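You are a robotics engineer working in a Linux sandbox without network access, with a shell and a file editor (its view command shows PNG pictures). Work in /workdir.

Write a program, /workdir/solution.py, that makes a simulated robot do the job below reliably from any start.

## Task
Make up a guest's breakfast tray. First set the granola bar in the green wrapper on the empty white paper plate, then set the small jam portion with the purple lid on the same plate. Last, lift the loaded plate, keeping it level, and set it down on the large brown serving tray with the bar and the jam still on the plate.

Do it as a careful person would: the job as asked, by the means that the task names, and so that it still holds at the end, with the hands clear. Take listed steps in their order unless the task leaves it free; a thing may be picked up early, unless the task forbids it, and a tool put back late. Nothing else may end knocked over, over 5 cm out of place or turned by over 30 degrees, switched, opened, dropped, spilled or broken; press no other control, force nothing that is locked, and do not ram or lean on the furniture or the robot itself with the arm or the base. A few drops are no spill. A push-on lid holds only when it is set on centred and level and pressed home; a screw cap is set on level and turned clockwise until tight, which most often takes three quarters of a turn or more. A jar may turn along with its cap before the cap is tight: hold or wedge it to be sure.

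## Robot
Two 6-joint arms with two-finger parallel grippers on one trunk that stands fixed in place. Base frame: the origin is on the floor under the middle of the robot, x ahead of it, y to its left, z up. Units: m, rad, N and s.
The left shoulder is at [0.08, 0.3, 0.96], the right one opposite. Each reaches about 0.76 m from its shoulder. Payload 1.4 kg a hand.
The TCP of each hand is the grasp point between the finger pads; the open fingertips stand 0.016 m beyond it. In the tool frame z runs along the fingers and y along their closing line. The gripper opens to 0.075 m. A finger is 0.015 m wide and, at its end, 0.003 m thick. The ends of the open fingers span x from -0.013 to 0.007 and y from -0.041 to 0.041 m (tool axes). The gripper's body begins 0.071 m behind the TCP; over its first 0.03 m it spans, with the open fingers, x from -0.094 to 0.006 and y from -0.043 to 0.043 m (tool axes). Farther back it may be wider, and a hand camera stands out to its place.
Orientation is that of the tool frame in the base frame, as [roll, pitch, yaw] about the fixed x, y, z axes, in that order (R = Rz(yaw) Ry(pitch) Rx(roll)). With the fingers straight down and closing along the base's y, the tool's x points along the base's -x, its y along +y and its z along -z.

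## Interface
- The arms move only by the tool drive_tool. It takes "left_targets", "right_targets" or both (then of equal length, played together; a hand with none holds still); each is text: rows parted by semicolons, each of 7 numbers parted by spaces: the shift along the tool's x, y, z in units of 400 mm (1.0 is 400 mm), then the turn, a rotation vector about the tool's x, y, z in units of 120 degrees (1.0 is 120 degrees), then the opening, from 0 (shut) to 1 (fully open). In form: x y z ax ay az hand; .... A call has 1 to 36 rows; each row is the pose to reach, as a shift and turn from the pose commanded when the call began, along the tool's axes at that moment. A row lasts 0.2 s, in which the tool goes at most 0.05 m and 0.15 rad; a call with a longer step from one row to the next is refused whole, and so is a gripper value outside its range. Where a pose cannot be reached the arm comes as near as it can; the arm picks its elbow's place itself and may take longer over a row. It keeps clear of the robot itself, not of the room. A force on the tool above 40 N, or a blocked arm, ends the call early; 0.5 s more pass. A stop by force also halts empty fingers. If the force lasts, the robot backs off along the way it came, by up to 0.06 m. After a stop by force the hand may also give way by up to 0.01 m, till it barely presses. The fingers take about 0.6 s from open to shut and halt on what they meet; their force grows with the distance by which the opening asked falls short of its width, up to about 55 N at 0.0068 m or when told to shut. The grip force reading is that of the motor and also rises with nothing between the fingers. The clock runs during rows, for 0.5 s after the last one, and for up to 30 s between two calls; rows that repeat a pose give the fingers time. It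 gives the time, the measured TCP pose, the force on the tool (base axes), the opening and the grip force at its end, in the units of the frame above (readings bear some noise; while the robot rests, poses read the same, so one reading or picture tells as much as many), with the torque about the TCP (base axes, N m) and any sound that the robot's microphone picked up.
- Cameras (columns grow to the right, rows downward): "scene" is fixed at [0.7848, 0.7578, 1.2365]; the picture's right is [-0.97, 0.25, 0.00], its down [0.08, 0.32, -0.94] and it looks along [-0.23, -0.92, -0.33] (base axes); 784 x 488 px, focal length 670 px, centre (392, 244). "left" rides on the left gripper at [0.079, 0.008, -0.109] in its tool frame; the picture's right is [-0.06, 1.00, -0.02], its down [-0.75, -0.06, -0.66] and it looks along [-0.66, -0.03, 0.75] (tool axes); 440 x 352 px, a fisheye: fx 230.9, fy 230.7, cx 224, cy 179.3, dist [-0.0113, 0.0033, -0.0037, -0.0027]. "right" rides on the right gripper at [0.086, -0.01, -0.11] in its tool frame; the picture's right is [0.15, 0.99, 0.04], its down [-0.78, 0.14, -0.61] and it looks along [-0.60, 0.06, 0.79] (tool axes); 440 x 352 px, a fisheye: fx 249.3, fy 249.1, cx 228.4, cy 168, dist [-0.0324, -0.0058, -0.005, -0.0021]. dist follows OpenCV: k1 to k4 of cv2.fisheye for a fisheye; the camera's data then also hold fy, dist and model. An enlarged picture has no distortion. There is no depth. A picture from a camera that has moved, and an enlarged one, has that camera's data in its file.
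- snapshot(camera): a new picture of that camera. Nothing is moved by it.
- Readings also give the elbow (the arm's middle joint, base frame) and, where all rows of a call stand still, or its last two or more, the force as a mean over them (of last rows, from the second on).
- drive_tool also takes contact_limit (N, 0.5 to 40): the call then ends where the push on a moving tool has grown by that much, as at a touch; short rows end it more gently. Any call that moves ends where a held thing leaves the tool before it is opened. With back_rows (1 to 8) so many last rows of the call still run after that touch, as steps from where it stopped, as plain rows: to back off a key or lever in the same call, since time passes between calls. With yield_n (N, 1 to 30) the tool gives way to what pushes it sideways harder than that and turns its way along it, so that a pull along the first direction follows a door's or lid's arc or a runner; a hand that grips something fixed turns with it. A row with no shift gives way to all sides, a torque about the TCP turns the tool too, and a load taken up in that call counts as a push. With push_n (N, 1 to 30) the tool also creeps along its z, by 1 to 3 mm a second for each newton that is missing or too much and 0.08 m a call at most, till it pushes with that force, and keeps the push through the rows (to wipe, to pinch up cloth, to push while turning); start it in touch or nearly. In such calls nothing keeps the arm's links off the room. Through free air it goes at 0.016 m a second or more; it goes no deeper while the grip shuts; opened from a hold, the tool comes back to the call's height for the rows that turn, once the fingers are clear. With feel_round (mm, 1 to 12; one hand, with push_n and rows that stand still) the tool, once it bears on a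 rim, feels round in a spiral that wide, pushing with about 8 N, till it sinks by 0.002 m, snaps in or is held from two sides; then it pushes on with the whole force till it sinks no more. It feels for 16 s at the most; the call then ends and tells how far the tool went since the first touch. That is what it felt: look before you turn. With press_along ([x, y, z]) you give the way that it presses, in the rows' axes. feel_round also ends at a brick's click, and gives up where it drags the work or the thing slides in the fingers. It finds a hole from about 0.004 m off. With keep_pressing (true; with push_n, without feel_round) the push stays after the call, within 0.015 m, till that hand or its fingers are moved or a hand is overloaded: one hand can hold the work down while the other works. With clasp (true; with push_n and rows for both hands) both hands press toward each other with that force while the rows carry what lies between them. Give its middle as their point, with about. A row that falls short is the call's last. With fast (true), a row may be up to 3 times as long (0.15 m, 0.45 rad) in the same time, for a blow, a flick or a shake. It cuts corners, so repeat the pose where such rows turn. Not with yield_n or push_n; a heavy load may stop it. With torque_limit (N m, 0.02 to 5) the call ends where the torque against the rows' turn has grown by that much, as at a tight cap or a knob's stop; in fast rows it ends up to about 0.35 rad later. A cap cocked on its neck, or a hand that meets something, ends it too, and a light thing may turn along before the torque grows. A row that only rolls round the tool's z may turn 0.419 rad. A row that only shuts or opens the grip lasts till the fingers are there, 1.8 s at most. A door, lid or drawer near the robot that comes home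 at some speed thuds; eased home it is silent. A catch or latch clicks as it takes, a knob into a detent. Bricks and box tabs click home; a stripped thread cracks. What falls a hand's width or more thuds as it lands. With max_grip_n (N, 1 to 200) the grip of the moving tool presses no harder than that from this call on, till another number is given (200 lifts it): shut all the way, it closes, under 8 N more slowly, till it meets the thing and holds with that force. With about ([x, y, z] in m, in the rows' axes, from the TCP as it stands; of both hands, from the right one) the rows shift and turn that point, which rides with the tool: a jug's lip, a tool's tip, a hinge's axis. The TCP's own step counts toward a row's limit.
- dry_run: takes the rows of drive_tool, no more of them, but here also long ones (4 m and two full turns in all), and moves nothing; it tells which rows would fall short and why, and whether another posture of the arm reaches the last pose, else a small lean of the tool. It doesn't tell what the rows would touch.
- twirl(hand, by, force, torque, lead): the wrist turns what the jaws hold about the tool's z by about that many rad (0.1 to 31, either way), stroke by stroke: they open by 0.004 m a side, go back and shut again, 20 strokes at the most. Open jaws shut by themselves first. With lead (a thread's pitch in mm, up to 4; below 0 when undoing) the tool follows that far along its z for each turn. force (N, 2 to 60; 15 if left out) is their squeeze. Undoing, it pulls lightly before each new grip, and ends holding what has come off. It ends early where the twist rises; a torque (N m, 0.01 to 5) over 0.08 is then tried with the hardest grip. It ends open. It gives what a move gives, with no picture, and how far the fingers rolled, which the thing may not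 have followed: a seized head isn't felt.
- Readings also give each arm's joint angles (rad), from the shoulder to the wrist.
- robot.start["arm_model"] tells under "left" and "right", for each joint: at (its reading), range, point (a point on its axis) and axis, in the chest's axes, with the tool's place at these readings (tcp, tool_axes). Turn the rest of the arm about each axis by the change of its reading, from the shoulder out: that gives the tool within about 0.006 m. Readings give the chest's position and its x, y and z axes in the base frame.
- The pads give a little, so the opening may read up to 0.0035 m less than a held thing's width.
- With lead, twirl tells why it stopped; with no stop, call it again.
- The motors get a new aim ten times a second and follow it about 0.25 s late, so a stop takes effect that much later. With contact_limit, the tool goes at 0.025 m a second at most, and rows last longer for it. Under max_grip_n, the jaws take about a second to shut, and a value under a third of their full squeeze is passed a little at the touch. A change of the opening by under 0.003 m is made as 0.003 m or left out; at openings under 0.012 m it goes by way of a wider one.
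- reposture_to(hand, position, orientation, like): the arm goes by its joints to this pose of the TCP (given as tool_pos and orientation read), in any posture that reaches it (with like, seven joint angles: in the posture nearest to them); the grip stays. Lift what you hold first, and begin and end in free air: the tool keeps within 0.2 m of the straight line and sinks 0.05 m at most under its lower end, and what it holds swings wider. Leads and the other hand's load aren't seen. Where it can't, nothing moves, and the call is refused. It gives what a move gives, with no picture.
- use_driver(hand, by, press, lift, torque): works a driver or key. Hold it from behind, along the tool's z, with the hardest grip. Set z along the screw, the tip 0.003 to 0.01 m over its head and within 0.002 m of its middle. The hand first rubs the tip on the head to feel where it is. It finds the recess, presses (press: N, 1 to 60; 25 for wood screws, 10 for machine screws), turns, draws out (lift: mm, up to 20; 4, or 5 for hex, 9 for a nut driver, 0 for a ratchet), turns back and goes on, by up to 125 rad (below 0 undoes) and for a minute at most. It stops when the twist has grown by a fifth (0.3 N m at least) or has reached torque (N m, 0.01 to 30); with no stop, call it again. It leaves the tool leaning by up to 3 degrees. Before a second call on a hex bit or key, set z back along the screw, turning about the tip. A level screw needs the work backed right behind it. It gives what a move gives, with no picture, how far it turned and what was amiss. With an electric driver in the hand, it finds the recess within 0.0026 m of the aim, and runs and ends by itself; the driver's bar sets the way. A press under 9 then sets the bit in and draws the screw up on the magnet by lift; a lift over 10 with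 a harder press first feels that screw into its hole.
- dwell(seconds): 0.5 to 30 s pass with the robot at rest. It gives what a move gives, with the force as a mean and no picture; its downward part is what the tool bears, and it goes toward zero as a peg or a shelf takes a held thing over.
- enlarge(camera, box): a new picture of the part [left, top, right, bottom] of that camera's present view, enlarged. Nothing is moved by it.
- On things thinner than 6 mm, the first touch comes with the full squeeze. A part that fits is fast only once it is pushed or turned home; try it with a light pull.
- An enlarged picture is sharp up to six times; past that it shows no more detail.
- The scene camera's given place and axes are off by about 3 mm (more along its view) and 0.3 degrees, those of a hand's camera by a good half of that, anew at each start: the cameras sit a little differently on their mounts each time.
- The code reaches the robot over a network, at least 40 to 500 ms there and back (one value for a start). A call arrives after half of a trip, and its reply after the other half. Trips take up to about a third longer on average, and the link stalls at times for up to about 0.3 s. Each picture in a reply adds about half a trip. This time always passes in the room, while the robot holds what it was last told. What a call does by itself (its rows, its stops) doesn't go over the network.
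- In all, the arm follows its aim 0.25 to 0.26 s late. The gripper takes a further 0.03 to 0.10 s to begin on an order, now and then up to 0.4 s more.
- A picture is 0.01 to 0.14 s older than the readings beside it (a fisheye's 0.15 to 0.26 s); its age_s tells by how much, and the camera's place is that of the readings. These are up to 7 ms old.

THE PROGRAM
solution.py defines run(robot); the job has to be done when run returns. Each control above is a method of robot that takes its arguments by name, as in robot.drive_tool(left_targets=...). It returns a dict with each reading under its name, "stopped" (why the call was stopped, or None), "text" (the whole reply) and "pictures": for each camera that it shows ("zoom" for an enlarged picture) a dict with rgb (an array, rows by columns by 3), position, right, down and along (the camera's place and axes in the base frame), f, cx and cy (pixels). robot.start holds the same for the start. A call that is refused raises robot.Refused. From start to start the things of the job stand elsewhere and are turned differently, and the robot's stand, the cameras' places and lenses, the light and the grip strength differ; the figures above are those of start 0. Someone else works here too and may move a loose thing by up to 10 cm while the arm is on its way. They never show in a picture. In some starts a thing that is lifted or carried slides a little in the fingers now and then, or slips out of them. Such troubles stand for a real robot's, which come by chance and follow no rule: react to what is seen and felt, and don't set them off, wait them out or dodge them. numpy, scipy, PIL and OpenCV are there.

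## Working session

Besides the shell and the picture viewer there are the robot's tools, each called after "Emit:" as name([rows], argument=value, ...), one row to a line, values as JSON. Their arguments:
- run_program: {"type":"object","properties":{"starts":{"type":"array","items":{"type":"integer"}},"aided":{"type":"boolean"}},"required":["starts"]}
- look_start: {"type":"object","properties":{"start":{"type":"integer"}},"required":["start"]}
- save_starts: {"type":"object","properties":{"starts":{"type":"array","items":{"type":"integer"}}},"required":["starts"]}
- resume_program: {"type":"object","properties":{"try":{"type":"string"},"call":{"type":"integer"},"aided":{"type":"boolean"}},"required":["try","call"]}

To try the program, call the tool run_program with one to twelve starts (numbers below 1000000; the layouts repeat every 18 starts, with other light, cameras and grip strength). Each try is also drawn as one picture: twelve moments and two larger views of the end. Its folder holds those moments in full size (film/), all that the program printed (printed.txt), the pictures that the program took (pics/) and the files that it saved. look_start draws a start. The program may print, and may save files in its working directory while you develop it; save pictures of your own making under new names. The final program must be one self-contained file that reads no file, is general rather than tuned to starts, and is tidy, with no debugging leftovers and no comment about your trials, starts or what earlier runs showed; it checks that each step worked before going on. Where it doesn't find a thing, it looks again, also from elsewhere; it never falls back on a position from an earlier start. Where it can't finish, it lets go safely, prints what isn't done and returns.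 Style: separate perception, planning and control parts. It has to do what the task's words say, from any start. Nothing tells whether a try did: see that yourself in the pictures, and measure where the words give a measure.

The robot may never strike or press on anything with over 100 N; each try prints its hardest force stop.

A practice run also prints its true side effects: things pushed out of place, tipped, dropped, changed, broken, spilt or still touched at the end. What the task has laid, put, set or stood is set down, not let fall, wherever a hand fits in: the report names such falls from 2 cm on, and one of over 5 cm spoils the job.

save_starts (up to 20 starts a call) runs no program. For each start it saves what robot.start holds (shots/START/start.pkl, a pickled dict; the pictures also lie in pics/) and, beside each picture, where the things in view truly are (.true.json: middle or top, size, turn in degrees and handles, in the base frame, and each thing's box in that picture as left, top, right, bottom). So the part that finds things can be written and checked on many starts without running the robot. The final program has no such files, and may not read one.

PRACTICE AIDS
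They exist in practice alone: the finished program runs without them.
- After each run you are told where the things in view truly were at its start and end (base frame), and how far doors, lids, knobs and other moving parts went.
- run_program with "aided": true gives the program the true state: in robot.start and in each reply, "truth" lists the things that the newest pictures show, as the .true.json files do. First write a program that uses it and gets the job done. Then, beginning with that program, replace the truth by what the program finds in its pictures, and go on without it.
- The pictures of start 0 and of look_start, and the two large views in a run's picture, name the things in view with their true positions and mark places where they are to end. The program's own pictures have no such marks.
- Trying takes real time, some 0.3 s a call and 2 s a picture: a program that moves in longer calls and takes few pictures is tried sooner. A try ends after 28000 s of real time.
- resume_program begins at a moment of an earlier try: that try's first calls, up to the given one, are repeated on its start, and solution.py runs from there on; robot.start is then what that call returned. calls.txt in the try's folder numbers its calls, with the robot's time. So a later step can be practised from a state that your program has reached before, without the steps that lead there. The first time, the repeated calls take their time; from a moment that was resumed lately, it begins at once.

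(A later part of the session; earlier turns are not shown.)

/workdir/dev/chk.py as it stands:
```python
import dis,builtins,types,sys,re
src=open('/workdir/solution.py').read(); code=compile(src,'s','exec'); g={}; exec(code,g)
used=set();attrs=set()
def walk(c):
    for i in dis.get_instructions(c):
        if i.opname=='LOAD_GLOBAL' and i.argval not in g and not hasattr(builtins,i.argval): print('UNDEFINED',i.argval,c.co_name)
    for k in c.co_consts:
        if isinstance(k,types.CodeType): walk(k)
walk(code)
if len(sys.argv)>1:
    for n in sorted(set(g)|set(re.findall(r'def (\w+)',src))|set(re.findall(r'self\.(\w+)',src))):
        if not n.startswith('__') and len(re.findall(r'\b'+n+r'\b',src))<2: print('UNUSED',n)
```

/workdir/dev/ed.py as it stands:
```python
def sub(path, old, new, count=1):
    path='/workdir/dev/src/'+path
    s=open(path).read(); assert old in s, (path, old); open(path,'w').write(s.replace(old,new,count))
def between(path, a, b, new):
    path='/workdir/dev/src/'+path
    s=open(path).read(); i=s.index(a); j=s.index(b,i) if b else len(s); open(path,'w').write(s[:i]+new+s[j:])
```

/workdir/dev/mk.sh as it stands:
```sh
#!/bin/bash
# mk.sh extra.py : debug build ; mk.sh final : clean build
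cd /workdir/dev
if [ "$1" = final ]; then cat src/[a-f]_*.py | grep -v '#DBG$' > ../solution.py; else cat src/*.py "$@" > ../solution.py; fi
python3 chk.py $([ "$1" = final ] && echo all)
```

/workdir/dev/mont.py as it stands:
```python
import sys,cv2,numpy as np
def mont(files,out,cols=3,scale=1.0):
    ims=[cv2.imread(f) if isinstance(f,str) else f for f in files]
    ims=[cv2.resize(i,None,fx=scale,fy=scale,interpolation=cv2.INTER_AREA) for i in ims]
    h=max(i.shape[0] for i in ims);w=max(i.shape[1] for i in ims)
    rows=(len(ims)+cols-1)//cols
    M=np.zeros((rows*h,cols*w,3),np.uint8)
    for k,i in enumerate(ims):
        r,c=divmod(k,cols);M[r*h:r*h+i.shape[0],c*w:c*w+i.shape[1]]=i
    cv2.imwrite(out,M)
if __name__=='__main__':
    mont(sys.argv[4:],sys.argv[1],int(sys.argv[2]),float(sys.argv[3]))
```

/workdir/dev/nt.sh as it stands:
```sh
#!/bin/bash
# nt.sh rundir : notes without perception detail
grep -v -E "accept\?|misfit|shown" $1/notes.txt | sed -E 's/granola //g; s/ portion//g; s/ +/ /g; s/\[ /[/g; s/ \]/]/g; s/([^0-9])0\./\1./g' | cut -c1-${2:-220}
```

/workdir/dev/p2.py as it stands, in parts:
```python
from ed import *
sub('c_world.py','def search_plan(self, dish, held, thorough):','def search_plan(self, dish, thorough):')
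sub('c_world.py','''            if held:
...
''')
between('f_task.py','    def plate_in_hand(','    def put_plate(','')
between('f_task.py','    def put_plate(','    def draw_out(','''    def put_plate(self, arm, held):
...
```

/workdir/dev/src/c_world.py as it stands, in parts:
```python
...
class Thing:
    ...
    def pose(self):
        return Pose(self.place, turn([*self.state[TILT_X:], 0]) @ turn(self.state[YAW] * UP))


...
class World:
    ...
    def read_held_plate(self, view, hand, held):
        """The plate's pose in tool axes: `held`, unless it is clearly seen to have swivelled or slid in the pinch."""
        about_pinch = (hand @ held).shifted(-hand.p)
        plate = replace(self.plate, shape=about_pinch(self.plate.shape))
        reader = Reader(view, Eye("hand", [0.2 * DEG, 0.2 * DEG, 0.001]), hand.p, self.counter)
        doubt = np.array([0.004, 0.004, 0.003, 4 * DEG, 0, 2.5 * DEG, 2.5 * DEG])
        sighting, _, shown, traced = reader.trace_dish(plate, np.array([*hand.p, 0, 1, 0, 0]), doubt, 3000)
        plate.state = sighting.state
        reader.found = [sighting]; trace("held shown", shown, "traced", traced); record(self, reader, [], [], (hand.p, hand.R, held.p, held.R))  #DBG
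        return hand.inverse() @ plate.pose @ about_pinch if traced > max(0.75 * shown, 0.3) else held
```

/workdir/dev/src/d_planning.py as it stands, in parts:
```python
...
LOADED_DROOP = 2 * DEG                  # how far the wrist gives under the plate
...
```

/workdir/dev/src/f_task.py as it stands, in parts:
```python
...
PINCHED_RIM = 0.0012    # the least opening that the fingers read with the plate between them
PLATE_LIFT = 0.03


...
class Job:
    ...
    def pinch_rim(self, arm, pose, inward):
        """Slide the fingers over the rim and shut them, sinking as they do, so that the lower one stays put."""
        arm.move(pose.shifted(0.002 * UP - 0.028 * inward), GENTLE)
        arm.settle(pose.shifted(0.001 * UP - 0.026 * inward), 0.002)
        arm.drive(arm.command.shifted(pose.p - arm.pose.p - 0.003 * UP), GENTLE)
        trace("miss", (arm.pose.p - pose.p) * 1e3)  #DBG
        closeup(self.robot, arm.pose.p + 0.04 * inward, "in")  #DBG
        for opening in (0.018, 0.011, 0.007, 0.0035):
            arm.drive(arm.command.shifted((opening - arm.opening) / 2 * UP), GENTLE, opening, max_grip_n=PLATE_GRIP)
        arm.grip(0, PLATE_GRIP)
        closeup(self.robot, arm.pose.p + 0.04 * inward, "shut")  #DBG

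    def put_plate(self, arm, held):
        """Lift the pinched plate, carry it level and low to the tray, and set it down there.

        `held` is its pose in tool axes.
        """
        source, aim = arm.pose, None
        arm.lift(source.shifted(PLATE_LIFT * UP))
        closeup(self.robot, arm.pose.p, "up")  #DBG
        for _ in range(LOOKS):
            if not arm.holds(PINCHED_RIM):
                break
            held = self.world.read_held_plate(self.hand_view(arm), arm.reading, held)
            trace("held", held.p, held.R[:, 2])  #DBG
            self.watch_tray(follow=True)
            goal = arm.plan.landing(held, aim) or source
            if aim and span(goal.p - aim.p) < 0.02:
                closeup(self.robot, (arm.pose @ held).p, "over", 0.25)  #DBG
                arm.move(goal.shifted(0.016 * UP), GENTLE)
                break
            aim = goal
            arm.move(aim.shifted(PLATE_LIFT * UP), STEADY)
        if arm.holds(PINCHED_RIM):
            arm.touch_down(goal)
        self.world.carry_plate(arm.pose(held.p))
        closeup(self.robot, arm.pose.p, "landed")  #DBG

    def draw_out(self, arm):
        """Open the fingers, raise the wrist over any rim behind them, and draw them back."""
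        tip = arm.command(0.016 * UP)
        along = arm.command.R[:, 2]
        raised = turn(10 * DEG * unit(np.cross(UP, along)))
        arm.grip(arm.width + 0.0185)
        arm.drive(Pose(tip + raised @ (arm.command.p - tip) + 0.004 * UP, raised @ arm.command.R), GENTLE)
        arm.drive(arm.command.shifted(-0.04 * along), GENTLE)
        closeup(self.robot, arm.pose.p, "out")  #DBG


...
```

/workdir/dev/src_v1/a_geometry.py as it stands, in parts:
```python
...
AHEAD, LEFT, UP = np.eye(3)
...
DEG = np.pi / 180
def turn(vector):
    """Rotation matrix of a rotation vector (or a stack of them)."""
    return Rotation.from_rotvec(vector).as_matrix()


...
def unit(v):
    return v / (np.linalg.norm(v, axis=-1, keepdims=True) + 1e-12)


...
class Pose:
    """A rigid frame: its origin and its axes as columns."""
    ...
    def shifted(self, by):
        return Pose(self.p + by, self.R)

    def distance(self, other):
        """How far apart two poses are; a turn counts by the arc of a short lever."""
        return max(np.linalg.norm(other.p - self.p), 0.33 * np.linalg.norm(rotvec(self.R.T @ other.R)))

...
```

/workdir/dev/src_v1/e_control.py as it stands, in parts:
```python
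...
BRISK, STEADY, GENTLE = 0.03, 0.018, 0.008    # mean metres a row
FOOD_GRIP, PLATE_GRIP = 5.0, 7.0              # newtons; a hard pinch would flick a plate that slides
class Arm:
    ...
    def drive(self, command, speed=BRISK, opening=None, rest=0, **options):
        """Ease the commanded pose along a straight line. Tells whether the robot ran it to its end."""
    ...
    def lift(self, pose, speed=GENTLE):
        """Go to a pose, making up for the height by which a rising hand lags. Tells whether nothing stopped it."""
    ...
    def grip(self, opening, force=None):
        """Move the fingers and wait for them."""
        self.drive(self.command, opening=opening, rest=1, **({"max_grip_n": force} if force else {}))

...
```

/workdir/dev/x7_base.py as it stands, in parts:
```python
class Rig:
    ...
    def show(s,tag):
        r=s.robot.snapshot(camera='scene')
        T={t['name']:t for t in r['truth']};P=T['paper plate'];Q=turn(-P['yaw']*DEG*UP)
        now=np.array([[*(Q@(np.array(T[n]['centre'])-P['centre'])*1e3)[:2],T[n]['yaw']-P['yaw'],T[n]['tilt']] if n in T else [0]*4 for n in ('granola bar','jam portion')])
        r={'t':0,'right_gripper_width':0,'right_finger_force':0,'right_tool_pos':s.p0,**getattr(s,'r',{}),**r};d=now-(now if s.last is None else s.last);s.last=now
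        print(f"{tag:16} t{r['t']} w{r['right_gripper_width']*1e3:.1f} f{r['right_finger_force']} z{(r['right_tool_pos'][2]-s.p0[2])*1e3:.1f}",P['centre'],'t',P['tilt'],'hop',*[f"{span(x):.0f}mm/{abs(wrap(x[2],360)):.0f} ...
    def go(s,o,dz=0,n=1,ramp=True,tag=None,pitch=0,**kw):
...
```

View /workdir/dev/m1.png

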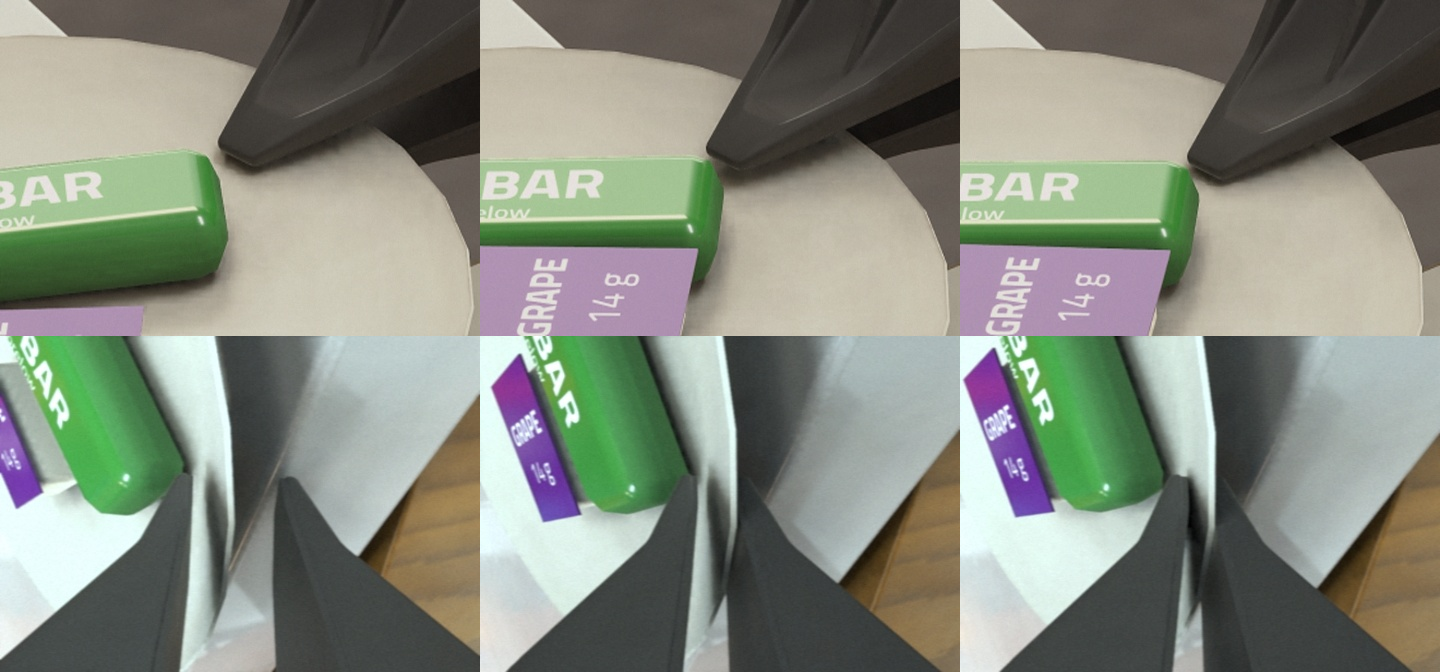

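```bash
cd /workdir/dev && cat > e4.py <<'EOF'
from ed import *
sub('f_task.py','''shut them, sinking as they do, so that the lower one stays put."""''','''shut them by small steps.

        The hand sinks as they shut, but so that the lower finger meets the rim first: the upper one would tip the plate.
        """''')
sub('f_task.py','''        for opening in (0.018, 0.011, 0.007, 0.0035):
            arm.drive(arm.command.shifted((opening - arm.opening) / 2 * UP), GENTLE, opening, max_grip_n=PLATE_GRIP)
''','''        for opening in (0.018, 0.011, 0.007, 0.0035):
            too_high = arm.pose.p[2] - (pose.p[2] - PINCH_SINK)
            arm.drive(arm.command.shifted(-0.6 * too_high * UP), GENTLE, opening, max_grip_n=PLATE_GRIP)
''')
sub('f_task.py','''PLATE_LIFT = 0.03
''','''PINCH_SINK = 0.005
PLATE_LIFT = 0.03
''')
EOF
python3 e4.py; ./nt.sh ../runs/029_start38 200 | sed -n '/^miss/,$p'; ./nt.sh ../runs/028_start75 200 | sed -n '/^miss/,$p' | head -14;  python3 mont.py m1.png 4 0.6 ../runs/029_start38/close_{08,09,10,11}*.jpg ../runs/029_start38/look1[3579].jpg
```

```text
miss [1.0354 1.4583 .3302]
TRUTH 07in | bar [.646, -.024, .874] y153 t0 | plat [.638, -.05, .869] y11 t0 | port [.621, -.067, .873] y-18 t0 | tray [.739, -.441, .869] y-92 t0
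r t 165 true [.5417 -.081 .8834] lag [-1.5 .3 4.2] F [-1.9 -1.2 2.2] elb 2.056 2.05 w .0191 0
r t 166.7 true [.5413 -.0807 .8791] lag [-1.9 .6 3.4] F [-4. -1.9 3.9] elb 2.056 2.05 w .0152 0
r t 167.8 true [.5421 -.0814 .877] lag [-1.1 -.1 3.3] F [-1.7 .1 2.1] elb 2.056 2.05 w .0083 .1
r t 169.5 true [.5432 -.0795 .8788] lag [-. 1.8 6.8] F [-3.1 -2.6 1.7] elb 2.054 2.05 w .0036 3.6
r t 171.5 true [.5438 -.08 .8789] lag [.6 1.3 6.9] F [-2.6 -1.7 1.8] elb 2.054 2.05 w .0026 9.7
TRUTH 08shut | bar [.651, -.03, .877] y149 t2 | plat [.64, -.052, .871] y8 t2 | port [.623, -.069, .875] y-21 t2 | tray [.739, -.441, .869] y-92 t0
== put plate
r t 174.1 true [.5382 -.0835 .8921] lag [-5.6 -3.5 -16.8] F [.2 -.4 -3.] elb 2.046 2.03 w .0026 9.4
r t 175.9 true [.5388 -.0827 .9072] lag [-5. -2.7 -13.7] F [.9 .8 -3.5] elb 2.039 2.02 w .002 56.6
TRUTH 09up | bar [.671, -.041, .896] y142 t1 | plat [.636, -.057, .89] y7 t4 | port [.628, -.075, .895] y-26 t4 | tray [.739, -.441, .869] y-92 t0
LOOK 15 hand err [. . .] +- [.2 .2 1.] | plate [.54 -.085 .906 -3.905 1. 3.975 -2.73]
held [-.0002 -.0307 .096] [.0015 -.8908 -.4544]
LOOK 16 scene err [.1117 -.1038 -2.4181] +- [.1349 .1471 1.6474] | tray [.753 -.46 .863 -92.02 1.012 . .]
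tray moved [.0013 -.0023 . .0004 -.0043 . .]
landing .6763 [.008 -. .0567 .0343 .0107] -30
r t 185.8 true [.6697 -.3756 .9113] lag [-2.2 3.1 -2.1] F [-8. -1. -.1] elb 1.21 1.19 w .0033 10.1
LOOK 17 hand err [. . .] +- [.2 .2 1.] | plate [.675 -.373 .907 8.213 1. 7.204 -.233]
held [-.0002 -.0307 .096] [.0015 -.8908 -.4544]
LOOK 18 scene err [.1429 -.1414 -2.7471] +- [.1259 .1405 1.4958] | tray [.753 -.46 .863 -91.969 1.012 . .]
tray moved [.0017 -.0017 . .0013 -.0045 . .]
landing .6763 [.008 -. .0567 .0343 .0107] -30
TRUTH 10over | bar [.795, -.44, .899] y94 t15 | plat [.76, -.42, .894] y-32 t8 | port [.747, -.432, .896] y-65 t8 | tray [.739, -.441, .869] y-92 t0
r t 193.9 true [.6714 -.3756 .9022] lag [-.5 3.1 2.8] F [-.4 -.2 1.5] elb 1.208 1.21 w .0033 9.6
r t 195.2 true [.6744 -.3757 .8953] lag [2.2 4.6 8.9] F [3.4 .1 2.5] elb 1.211 1.22 w .003 8.5
r t 196.3 true [.6744 -.3765 .8937] lag [3.4 5.3 11.3] F [. 1.8 1.8] elb 1.22 1.23 w .003 8.5
r t 197.4 true [.6746 -.3769 .8925] lag [4.9 6. 14.1] F [.9 1.4 3.1] elb 1.234 1.25 w .003 9.2
r t 198.5 true [.6749 -.3773 .8919] lag [5.2 5.6 17.5] F [-.9 .9 3.5] elb 1.239 1.25 w .003 9
touched [2.9746 1.4239 8.4819]
r t 199.6 true [.6749 -.3773 .8922] lag [5.2 5.6 12.8] F [-.5 1.1 1.7] elb 1.239 1.25 w .003 8.7
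r t 200.7 true [.6748 -.3773 .8922] lag [5.1 5.6 9.6] F [-3.6 -.3 1.8] elb 1.237 1.24 w .003 9
TRUTH 11landed | bar [.797, -.444, .897] y93 t19 | plat [.765, -.424, .887] y-34 t8 | port [.751, -.435, .888] y-66 t8 | tray [.739, -.441, .869] y-92 t0
r t 202.8 true [.6736 -.3787 .8912] lag [3.9 4.2 8.6] F [-4.1 .1 .7] elb 1.237 1.24 w .0221 .1
r t 205.3 true [.6695 -.3828 .8945] lag [-1.3 1.1 5.5] F [-7.8 -.7 .2] elb 1.038 1.02 w .0221 .1
r t 207.4 true [.6461 -.3622 .9001] lag [1.9 -2.3 -6.7] F [6.5 .1 -1.4] elb 1.183 1.19 w .0221 0
TRUTH 12out | bar [.796, -.437, .883] y90 t2 | plat [.766, -.423, .877] y-34 t0 | port [.751, -.435, .881] y-67 t0 | tray [.739, -.441, .869] y-92 t0
r t 209.8 true [.6435 -.3612 .9571] lag [-.7 -1.3 -12.2] F [.3 -.9 -2.2] elb 1.044 1.04 w .0221 .1
r t 213.4 true [.4766 -.3774 1.0404] lag [3.7 -.6 -2.2] F [.2 1. -.6] elb 1.342 1.35 w .0261 .1
LOOK 19 right err [-1.5647 -.7507 3.1993] +- [.4388 .4322 2.7462] | plate [.757 -.427 .873 . 1.003 -.032 -.483] | tray [.735 -.444 .863 -92.732 .99 . .] | jam [.746 -.441 .877 22.788 .948 -.088 .05]
r t 220.5 true [.4695 -.2143 1.0441] lag [-1.3 -1.7 1.4] F [-2.8 -1.8 -1.1] elb 1.361 1.36 w .0261 0
LOOK 20 right err [-1.9148 -1.1676 2.6323] +- [.369 .4319 3.2733] | plate [.758 -.427 .872 . 1.002 -.755 -.437] | tray [.73 -.446 .863 -93.351 .993 . .] | bar [.795 -.445 .877 93.925 .999 -.029 .291] 
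miss [.6205 -2.6527 -3.9457]
TRUTH 07in | bar [.578, .025, .883] y157 t0 | plat [.595, .056, .878] y12 t0 | port [.602, .083, .882] y-121 t0 | tray [.638, -.36, .878] y94 t0
r t 148.9 true [.5023 .0364 .8886] lag [-2.6 -1.1 1.6] F [-2.2 -2.5 1.] elb 2.025 2.01 w .0191 .1
r t 149.8 true [.5008 .0366 .8855] lag [-4.1 -.9 2.] F [-7.3 -4.8 5.2] elb 2.026 2.01 w .0109 5.4
r t 150.6 true [.5011 .0362 .8856] lag [-3.8 -1.3 4.1] F [-4.9 -1.5 3.6] elb 2.026 2.01 w .0109 4.9
r t 151.6 true [.5012 .0362 .8853] lag [-3.7 -1.3 5.6] F [-6.9 -4.6 6.1] elb 2.026 2.01 w .0109 5.2
r t 157.4 true [.5012 .0362 .8854] lag [-3.7 -1.3 5.7] F [-6.1 -4.1 5.3] elb 2.026 2.01 w .0109 4.7
TRUTH 08shut | bar [.577, .025, .886] y157 t4 | plat [.594, .055, .883] y11 t4 | port [.598, .081, .888] y-121 t4 | tray [.638, -.36, .878] y94 t0
== put plate
r t 160 true [.497 .0336 .901] lag [-4.2 -2.6 -14.4] F [-.9 -.8 -2.2] elb 2.014 2 w .0029 8.9
r t 161.1 true [.4963 .0325 .9088] lag [-4.9 -3.7 -18.1] F [-.2 .5 -3.5] elb 2.004 1.99 w .0029 9.1
r t 162 true [.4968 .0332 .9139] lag [-4.4 -3. -18.3] F [.6 1.3 -4.3] elb 1.997 1.98 w .0029 8.6
TRUTH 09up | bar [.576, .023, .898] y156 t4 | plat [.593, .053, .892] y10 t4 | port [.598, .079, .897] y-122 t4 | tray [.638, -.36, .878] y94 t0
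LOOK 20 hand err [. . .] +- [.2 .2 1.] | plate [.495 .033 .902 2.079 1. .073 -3.23]
```

View /workdir/dev/m1.png

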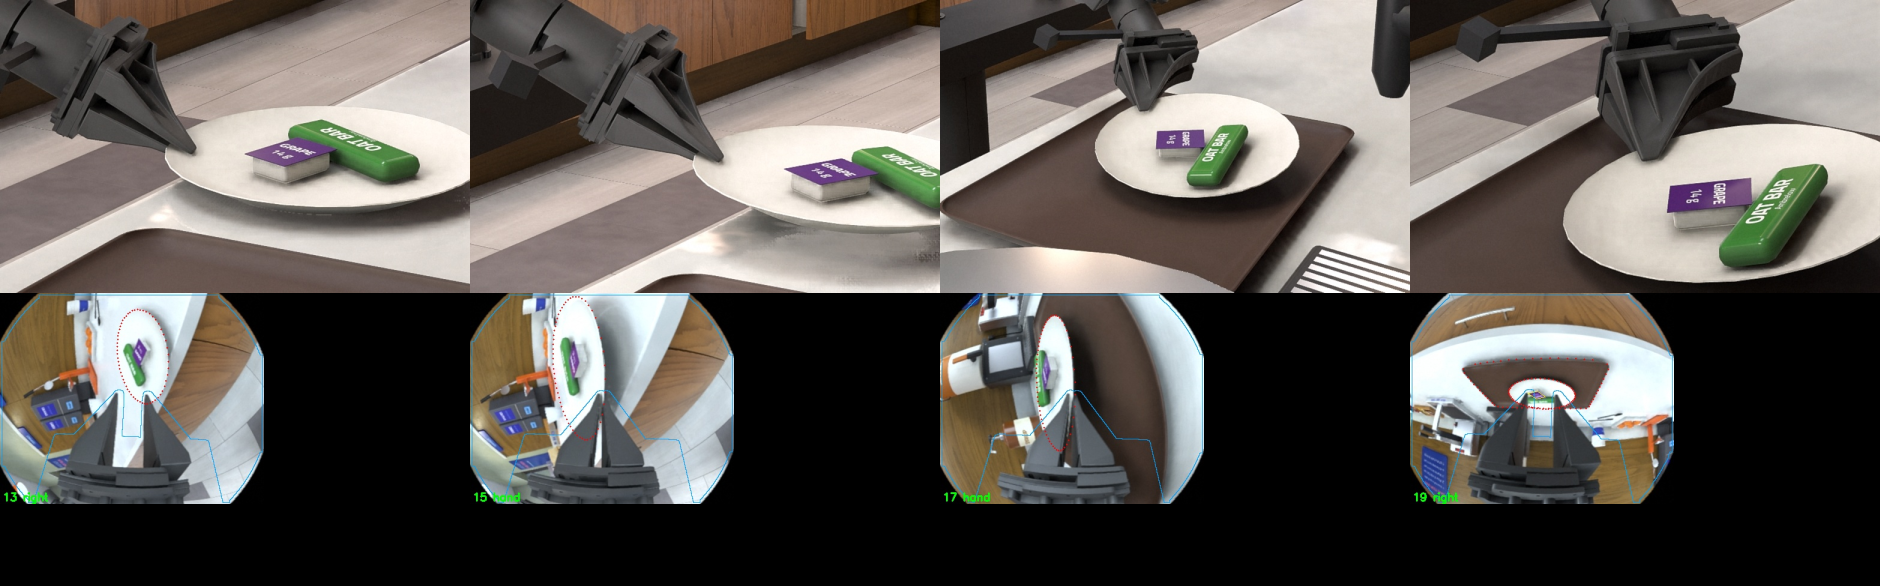

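```bash
cd /workdir/dev && grep -h "held shown" ../runs/029_*/notes.txt | awk '{printf "%.2f/%.2f=%.2f ", $5,$3,$5/$3}'; echo; grep enlarge ../runs/029_start38/calls.txt | sed -n 7,9p; cat > x7.py <<'EOF'


def run(robot):
    g=Rig(robot);O=0.0
    for o,dz in ((.018,-.003),(.011,-.0015),(.007,0),(.0035,0)): g.go(o,dz,max_grip_n=7,tag=f'step {o}')
    g.go(O,n=2,ramp=False,max_grip_n=7,tag='shut')
    for k in range(5): g.go(O,.01,2,tag='up')
    for k in range(3): g.go(O,0,2,tag='wait')
    for k in range(5): g.go(O,-.01,2,tag='down')
EOF
./mk.sh x7_base.py x7.py && python3 -c "import sys; sys.path.insert(0,'..'); import solution" && echo built
```

```text
0.64/0.72=0.89 0.66/0.72=0.93 0.42/0.45=0.93 0.43/0.47=0.92 0.30/0.43=0.70 0.23/0.40=0.57 0.37/0.67=0.55 0.48/0.65=0.74 0.38/0.48=0.79 0.41/0.48=0.86 0.42/0.60=0.70 0.35/0.65=0.54 0.56/0.58=0.96 0.53/0.58=0.91 0.59/0.62=0.95 0.55/0.60=0.92 0.59/0.70=0.84 0.64/0.72=0.90 0.30/0.48=0.62 0.44/0.48=0.91 0.29/0.48=0.60 0.41/0.50=0.81 0.39/0.50=0.79 0.48/0.52=0.92 
96 163.2 s enlarge
102 171.9 s enlarge
105 176.3 s enlarge
built
```

Emit:
resume_program(try="029_start38", call=96, aided=true)

```text
start 38: the program ran to its end; ended at 200 s after 37 calls; force stops 0; side effects: bench plate is still touched; picture: runs/033_start38/film.png
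truly, at the start (base frame, m): granola bar middle [0.642, 0.194, 0.868], turned 125.0 degrees; paper plate middle [0.635, -0.051, 0.869], turned 11.0 degrees; jam portion middle [0.672, 0.099, 0.867], turned -32.0 degrees; serving tray middle [0.739, -0.441, 0.869], turned -92.0 degrees
truly, at the end (base frame, m): granola bar middle [0.656, -0.033, 0.878], turned 147.0 degrees; paper plate middle [0.642, -0.053, 0.873], turned 8.0 degrees; jam portion middle [0.626, -0.069, 0.876], turned -21.0 degrees; serving tray middle [0.739, -0.441, 0.869], turned -92.0 degrees
truly, parts that move: crockery cupboard door turns from 0 (shut) to 100 (open) degrees: 0 at the start, 0 to 0 on the way, 0 at the end
begin            t0 w0.0 f0 z0.0 [0.638, -0.05, 0.869] t 0 hop 0mm/0d 0mm/0d [0. 0.]
step 0.018       t165.6 w17.2 f0.1 z-4.4 [0.638, -0.05, 0.869] t 0 hop 0mm/0d 0mm/0d [0. 0.]
step 0.011       t167.3 w10.2 f0.0 z-6.1 [0.638, -0.05, 0.869] t 0 hop 1mm/0d 0mm/0d [0. 0.]
step 0.007       t169.5 w6.9 f0.3 z-6.0 [0.639, -0.05, 0.869] t 0 hop 1mm/0d 1mm/0d [0. 0.]
step 0.0035      t171.7 w3.6 f2.5 z-4.9 [0.641, -0.05, 0.87] t 1 hop 3mm/1d 1mm/1d [1. 1.]
shut             t174.5 w2.6 f8.6 z-4.3 [0.642, -0.051, 0.872] t 3 hop 5mm/2d 1mm/1d [3. 3.]
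up               t176.4 w2.6 f9.4 z-4.0 [0.641, -0.052, 0.872] t 2 hop 1mm/0d 1mm/0d [2. 2.]
up               t178.2 w2.6 f8.9 z0.7 [0.639, -0.054, 0.873] t 3 hop 1mm/1d 1mm/0d [3. 3.]
up               t180.1 w2.6 f8.8 z5.5 [0.637, -0.056, 0.874] t 4 hop 1mm/1d 1mm/0d [4. 4.]
up               t182.0 w2.6 f9.9 z15.8 [0.636, -0.056, 0.882] t 6 hop 0mm/0d 0mm/0d [6. 6.]
up               t183.9 w2.6 f9.7 z25.4 [0.636, -0.056, 0.891] t 6 hop 1mm/0d 1mm/0d [6. 6.]
wait             t185.8 w2.6 f9.5 z25.5 [0.636, -0.056, 0.891] t 6 hop 0mm/0d 0mm/0d [6. 6.]
wait             t187.7 w2.6 f10.3 z25.5 [0.636, -0.056, 0.891] t 6 hop 0mm/0d 0mm/0d [6. 6.]
wait             t189.6 w2.6 f9.7 z25.5 [0.636, -0.056, 0.89] t 6 hop 0mm/0d 0mm/0d [6. 6.]
down             t191.5 w2.6 f10.0 z28.2 [0.638, -0.055, 0.895] t 6 hop 0mm/0d 0mm/0d [6. 6.]
down             t193.4 w2.6 f9.7 z21.7 [0.64, -0.054, 0.89] t 6 hop 1mm/0d 1mm/0d [6. 6.]
down             t195.3 w2.6 f9.8 z10.8 [0.64, -0.054, 0.879] t 6 hop 0mm/0d 0mm/0d [6. 6.]
down             t197.1 w2.6 f9.1 z2.7 [0.641, -0.054, 0.874] t 4 hop 0mm/0d 1mm/0d [4. 4.]
down             t199.0 w2.6 f8.5 z-3.2 [0.642, -0.053, 0.873] t 3 hop 1mm/0d 1mm/0d [3. 3.]
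```

```bash
cd /workdir/dev && cat > x7.py <<'EOF'


def run(robot):
    g=Rig(robot);O=g.o=0.0
    for dz,n in ((.03,4),(.012,2),(.006,1)): g.go(O,dz,n,tag='up')
    for F in (7,10,14,18,25,7): g.go(O,0,2,max_grip_n=F,tag=f'F{F}')
    for k in range(3):
        g.go(O,.02,3,tag='up');g.go(O,-.02,3,tag='down')
EOF
./mk.sh x7_base.py x7.py && python3 -c "import sys; sys.path.insert(0,'..'); import solution" && echo built
```

```text
built
```

Emit:
resume_program(try="029_start38", call=102, aided=true)

```text
start 38: the program ran to its end; ended at 203 s after 31 calls; force stops 0; side effects: bench plate is still touched; picture: runs/034_start38/film.png
truly, at the start (base frame, m): granola bar middle [0.642, 0.194, 0.868], turned 125.0 degrees; paper plate middle [0.635, -0.051, 0.869], turned 11.0 degrees; jam portion middle [0.672, 0.099, 0.867], turned -32.0 degrees; serving tray middle [0.739, -0.441, 0.869], turned -92.0 degrees
truly, at the end (base frame, m): granola bar middle [0.651, -0.033, 0.909], turned 147.0 degrees; paper plate middle [0.639, -0.055, 0.904], turned 6.0 degrees; jam portion middle [0.621, -0.071, 0.908], turned -23.0 degrees; serving tray middle [0.739, -0.441, 0.869], turned -92.0 degrees
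begin            t0 w0.0 f0 z0.0 [0.64, -0.052, 0.871] t 2 hop 0mm/0d 0mm/0d [2. 2.]
up               t174.4 w2.6 f9.6 z8.4 [0.634, -0.056, 0.872] t 3 hop 1mm/0d 0mm/0d [3. 3.]
up               t176.3 w2.6 f10.0 z19.5 [0.633, -0.057, 0.882] t 3 hop 0mm/0d 1mm/0d [3. 3.]
up               t178.0 w2.6 f10.1 z24.5 [0.634, -0.056, 0.887] t 4 hop 0mm/0d 1mm/0d [4. 4.]
F7               t179.9 w2.6 f10.1 z24.5 [0.634, -0.056, 0.887] t 4 hop 0mm/0d 0mm/0d [4. 4.]
F10              t181.8 w2.6 f9.8 z24.5 [0.634, -0.056, 0.887] t 4 hop 0mm/0d 0mm/0d [4. 4.]
F14              t183.7 w2.6 f10.5 z24.5 [0.634, -0.056, 0.887] t 4 hop 0mm/0d 0mm/0d [4. 4.]
F18              t185.5 w2.6 f15.5 z24.3 [0.634, -0.056, 0.887] t 4 hop 0mm/0d 0mm/0d [4. 4.]
F25              t187.4 w2.0 f21.8 z25.4 [0.636, -0.058, 0.887] t 4 hop 1mm/0d 1mm/0d [4. 4.]
F7               t189.3 w2.3 f8.7 z25.2 [0.635, -0.058, 0.885] t 5 hop 1mm/0d 0mm/0d [5. 5.]
up               t191.4 w2.3 f8.8 z44.8 [0.636, -0.057, 0.904] t 5 hop 1mm/0d 1mm/0d [5. 5.]
down             t193.5 w2.3 f8.2 z40.4 [0.64, -0.055, 0.903] t 4 hop 1mm/0d 1mm/0d [4. 4.]
up               t195.6 w2.6 f9.0 z43.9 [0.635, -0.058, 0.903] t 5 hop 1mm/0d 0mm/0d [5. 5.]
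down             t197.6 w2.6 f8.5 z40.6 [0.639, -0.055, 0.903] t 4 hop 0mm/0d 0mm/0d [4. 4.]
up               t199.7 w2.6 f8.7 z44.7 [0.636, -0.058, 0.903] t 5 hop 1mm/0d 0mm/0d [5. 5.]
down             t201.8 w2.6 f8.8 z41.8 [0.639, -0.055, 0.904] t 4 hop 1mm/0d 0mm/0d [4. 4.]
```

```bash
cd /workdir/dev && cat > tilt.py <<'EOF'
import re,sys,numpy as np
arr=lambda s:np.array(s.split(),float)
for d in sys.argv[1:]:
    out=[];p=None
    for l in open(d+'/notes.txt'):
        m=re.match(r'[lr] t .* true \[(.*?)\]',l)
        if m: p=arr(m[1])
        if l.startswith('held ['): h=arr(re.findall(r'\[(.*?)\]',l)[1]);out.append(f"held({np.degrees(np.arcsin(-h[2]))-28:.1f},{np.degrees(h[0]):.1f})")
        m=re.match(r'TRUTH \d\d(in|shut|up|over|landed) ',l)
        if m:
            o={a:(np.array(eval(b)),float(t)) for a,b,c,t in re.findall(r'\| (\w+) (\[.*?\]) y(-?\d+) t(\d+)',l)}
            if 'plat' not in o: continue
            if m[1]=='in': z0=o['plat'][0][2];continue
            if m[1]=='shut': r0=o['plat'][0][2]-p[2];out.append(f"dz{(o['plat'][0][2]-z0)*1e3:.0f}")
            out.append(f"{m[1]} t{o['plat'][1]:.0f} {np.degrees((o['plat'][0][2]-p[2]-r0)/.098):+.1f}")
    print(d[8:].ljust(13),' | '.join(out))
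EOF
python3 tilt.py ../runs/028* ../runs/029*
```

```text
028_start24   dz2 | shut t2 +0.0 | up t3 -2.7 | held(-1.2,-0.9) | held(0.0,-2.8) | held(0.0,-2.8) | held(0.3,-2.6) | over t4 -5.8 | landed t2 -1.5
028_start62   dz2 | shut t1 +0.0 | up t1 -3.8 | held(-0.7,-0.2) | held(-0.6,1.3) | over t5 -3.9 | landed t3 -0.7
028_start73   dz1 | shut t1 +0.0 | up t2 -3.0 | held(-0.2,-0.1) | held(-0.2,0.0) | over t1 -0.2 | landed t2 +1.9
028_start75   dz5 | shut t4 +0.0 | up t4 -11.4 | held(0.4,-0.5) | held(-0.4,-3.1) | over t3 -7.8 | landed t2 -4.6
028_start86   dz1 | shut t1 +0.0 | up t4 -3.9 | held(-0.8,-0.5) | held(-0.8,-0.5) | over t1 -2.0 | landed t1 +0.6
028_start96   dz3 | shut t2 +0.0 | up t4 -3.4 | held(-0.7,-0.8) | held(0.0,-3.0) | over t1 -4.2 | landed t2 -1.5
029_start10   dz2 | shut t2 +0.0 | up t2 -2.9 | held(0.3,-1.2) | held(0.5,-0.9) | over t2 -3.4 | landed t2 -0.2
029_start108  dz3 | shut t2 +0.0 | up t1 -3.7 | held(-0.1,1.5) | held(-0.1,1.7) | over t2 -1.1 | landed t3 +1.6
029_start23   dz2 | shut t1 +0.0 | up t4 -4.1 | held(-1.0,-0.5) | held(-1.0,-0.5) | over t3 +3.0 | landed t4 +5.9
029_start38   dz2 | shut t2 +0.0 | up t4 -5.4 | held(-1.0,0.1) | held(-1.0,0.1) | over t8 -5.5 | landed t8 +1.6
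029_start45   dz3 | shut t2 +0.0 | up t1 -2.2 | held(0.3,1.7) | held(0.4,1.4) | over t1 -1.7 | landed t2 +0.2
029_start47   dz2 | shut t1 +0.0 | up t2 -3.5 | held(-1.1,0.7) | held(-1.1,0.7) | over t3 -3.7 | landed t3 +1.6
029_start49   dz2 | shut t1 +0.0 | up t1 -3.1 | held(0.2,-0.2) | held(0.4,0.1) | over t1 +1.3 | landed t1 +1.9
029_start51   dz3 | shut t2 +0.0 | up t3 -3.6 | held(-1.4,2.4) | held(-1.4,2.6) | over t2 -3.6 | landed t2 -0.2
029_start52   dz4 | shut t3 +0.0 | up t4 -3.6 | held(-0.3,-2.7) | held(-0.1,-2.6) | over t2 -0.8 | landed t3 +1.4
029_start62   dz2 | shut t2 +0.0 | up t1 -3.2 | held(-0.9,-1.0) | held(0.7,0.3) | over t4 -1.0 | landed t3 +1.0
029_start75   dz2 | shut t2 +0.0 | up t1 -3.2 | held(-1.2,0.0) | held(0.2,1.4) | over t4 +2.5 | landed t4 +2.3
029_start96   dz2 | shut t2 +0.0 | up t4 -2.8 | held(0.0,-2.6) | held(0.1,-2.5) | over t3 -4.4 | landed t3 -0.1
```

```bash
cd /workdir/dev && cat > x7.py <<'EOF'


def run(robot):
    g=Rig(robot);O=g.o=0.0
    for dz,n in ((.012,2),(0,1),(.01,2)): g.go(O,dz,n,tag='up')
    for k in range(6):
        g.r=robot.drive_tool(right_targets='; '.join(' '.join(f'{x:.6f}' for x in [*(g.R.T@np.array([.02,-.05,0])*u/.4),0,0,0,O/.075]) for u in (.25,.75,1)));g.show('side')
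EOF
./mk.sh x7_base.py x7.py && python3 -c "import sys; sys.path.insert(0,'..'); import solution" && echo built
```

```text
built
```

Emit:
resume_program(try="029_start38", call=103, aided=true)

```text
start 38: the program ran to its end; ended at 193 s after 19 calls; force stops 0; side effects: bench plate is still touched; picture: runs/035_start38/film.png
truly, at the start (base frame, m): granola bar middle [0.642, 0.194, 0.868], turned 125.0 degrees; paper plate middle [0.635, -0.051, 0.869], turned 11.0 degrees; jam portion middle [0.672, 0.099, 0.867], turned -32.0 degrees; serving tray middle [0.739, -0.441, 0.869], turned -92.0 degrees
truly, at the end (base frame, m): granola bar middle [0.768, -0.331, 0.913], turned 148.0 degrees; paper plate middle [0.756, -0.354, 0.908], turned 7.0 degrees; jam portion middle [0.739, -0.37, 0.912], turned -22.0 degrees; serving tray middle [0.739, -0.441, 0.869], turned -92.0 degrees; upper cutlery drawer middle [0.707, -0.584, 0.65], slid to 0.0 (shut 0.0, open 0.42)
truly, parts that move: upper cutlery drawer slides from 0 (shut) to 420 (open) mm: 0 at the start, 0 to 0 on the way, 0 at the end
begin            t0 w0.0 f0 z0.0 [0.635, -0.057, 0.877] t 3 hop 0mm/0d 0mm/0d [3. 3.]
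up               t175.9 w2.6 f10.2 z12.1 [0.634, -0.057, 0.889] t 3 hop 0mm/0d 1mm/0d [3. 3.]
up               t177.6 w2.6 f9.5 z11.9 [0.634, -0.057, 0.889] t 3 hop 0mm/0d 0mm/0d [3. 3.]
up               t179.5 w2.6 f9.6 z23.1 [0.634, -0.057, 0.9] t 3 hop 1mm/0d 1mm/0d [3. 3.]
side             t181.7 w2.6 f10.1 z24.1 [0.655, -0.104, 0.9] t 4 hop 0mm/0d 0mm/0d [4. 4.]
side             t183.8 w2.6 f9.9 z22.7 [0.675, -0.155, 0.898] t 4 hop 0mm/0d 0mm/1d [4. 4.]
side             t185.9 w2.6 f10.5 z28.0 [0.694, -0.205, 0.905] t 4 hop 0mm/0d 0mm/0d [4. 4.]
side             t187.9 w2.6 f9.6 z30.9 [0.715, -0.254, 0.909] t 3 hop 1mm/0d 1mm/0d [3. 3.]
side             t190.0 w2.6 f10.0 z31.3 [0.735, -0.304, 0.909] t 3 hop 0mm/1d 0mm/0d [3. 3.]
side             t192.1 w2.6 f9.8 z30.7 [0.756, -0.354, 0.908] t 3 hop 1mm/1d 1mm/1d [3. 3.]
```

```bash
cd /workdir/dev && cat > e4.py <<'EOF'
from ed import *
sub('a_geometry.py','''    def distance(self''','''    def dipped(self, angle, pivot):
        """The pose turned about a point so that its z axis points lower by this angle."""
        dip = turn(angle * unit(np.cross(UP, self.R[:, 2])))
        return Pose(pivot + dip @ (self.p - pivot), dip @ self.R)

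    def distance(self''')
between('f_task.py','        tip = arm.command(0.016 * UP)','        arm.drive(arm.command.shifted(-0.04 * along)','''        tip, along = arm.command(0.016 * UP), arm.command.R[:, 2]
        arm.grip(arm.width + 0.0185)
        arm.drive(arm.command.dipped(10 * DEG, tip).shifted(0.004 * UP), GENTLE)
''')
sub('f_task.py','arm.lift(source.shifted(PLATE_LIFT * UP))','arm.lift(source.dipped(-LOADED_DROOP, source.p).shifted(PLATE_LIFT * UP))')
sub('c_world.py','max(0.75 * shown, 0.3)','max(0.5 * shown, 0.25)')
sub('f_task.py','PLATE_LIFT = 0.03\n','PLATE_LIFT = 0.028\n')
EOF
python3 e4.py; ./mk.sh && python3 -c "import sys; sys.path.insert(0,'..'); import solution" && echo built
cat > ev.sh <<'EOF'
#!/bin/bash
# compact events
for d in "$@"; do echo -n "${d##*/}: "; grep -E "^(==|aside|REPO)|stopped" $d/notes.txt | sed -E 's/granola | portion|paper //g; s/^== //; s/ left//; s/^aside.*/ASIDE/; s/^[lr] t ([0-9.]+).*stopped/STOP@\1/' | cut -c1-60 | tr '\n' ';'; echo; done
EOF
chmod +x ev.sh
```

```text
built
```

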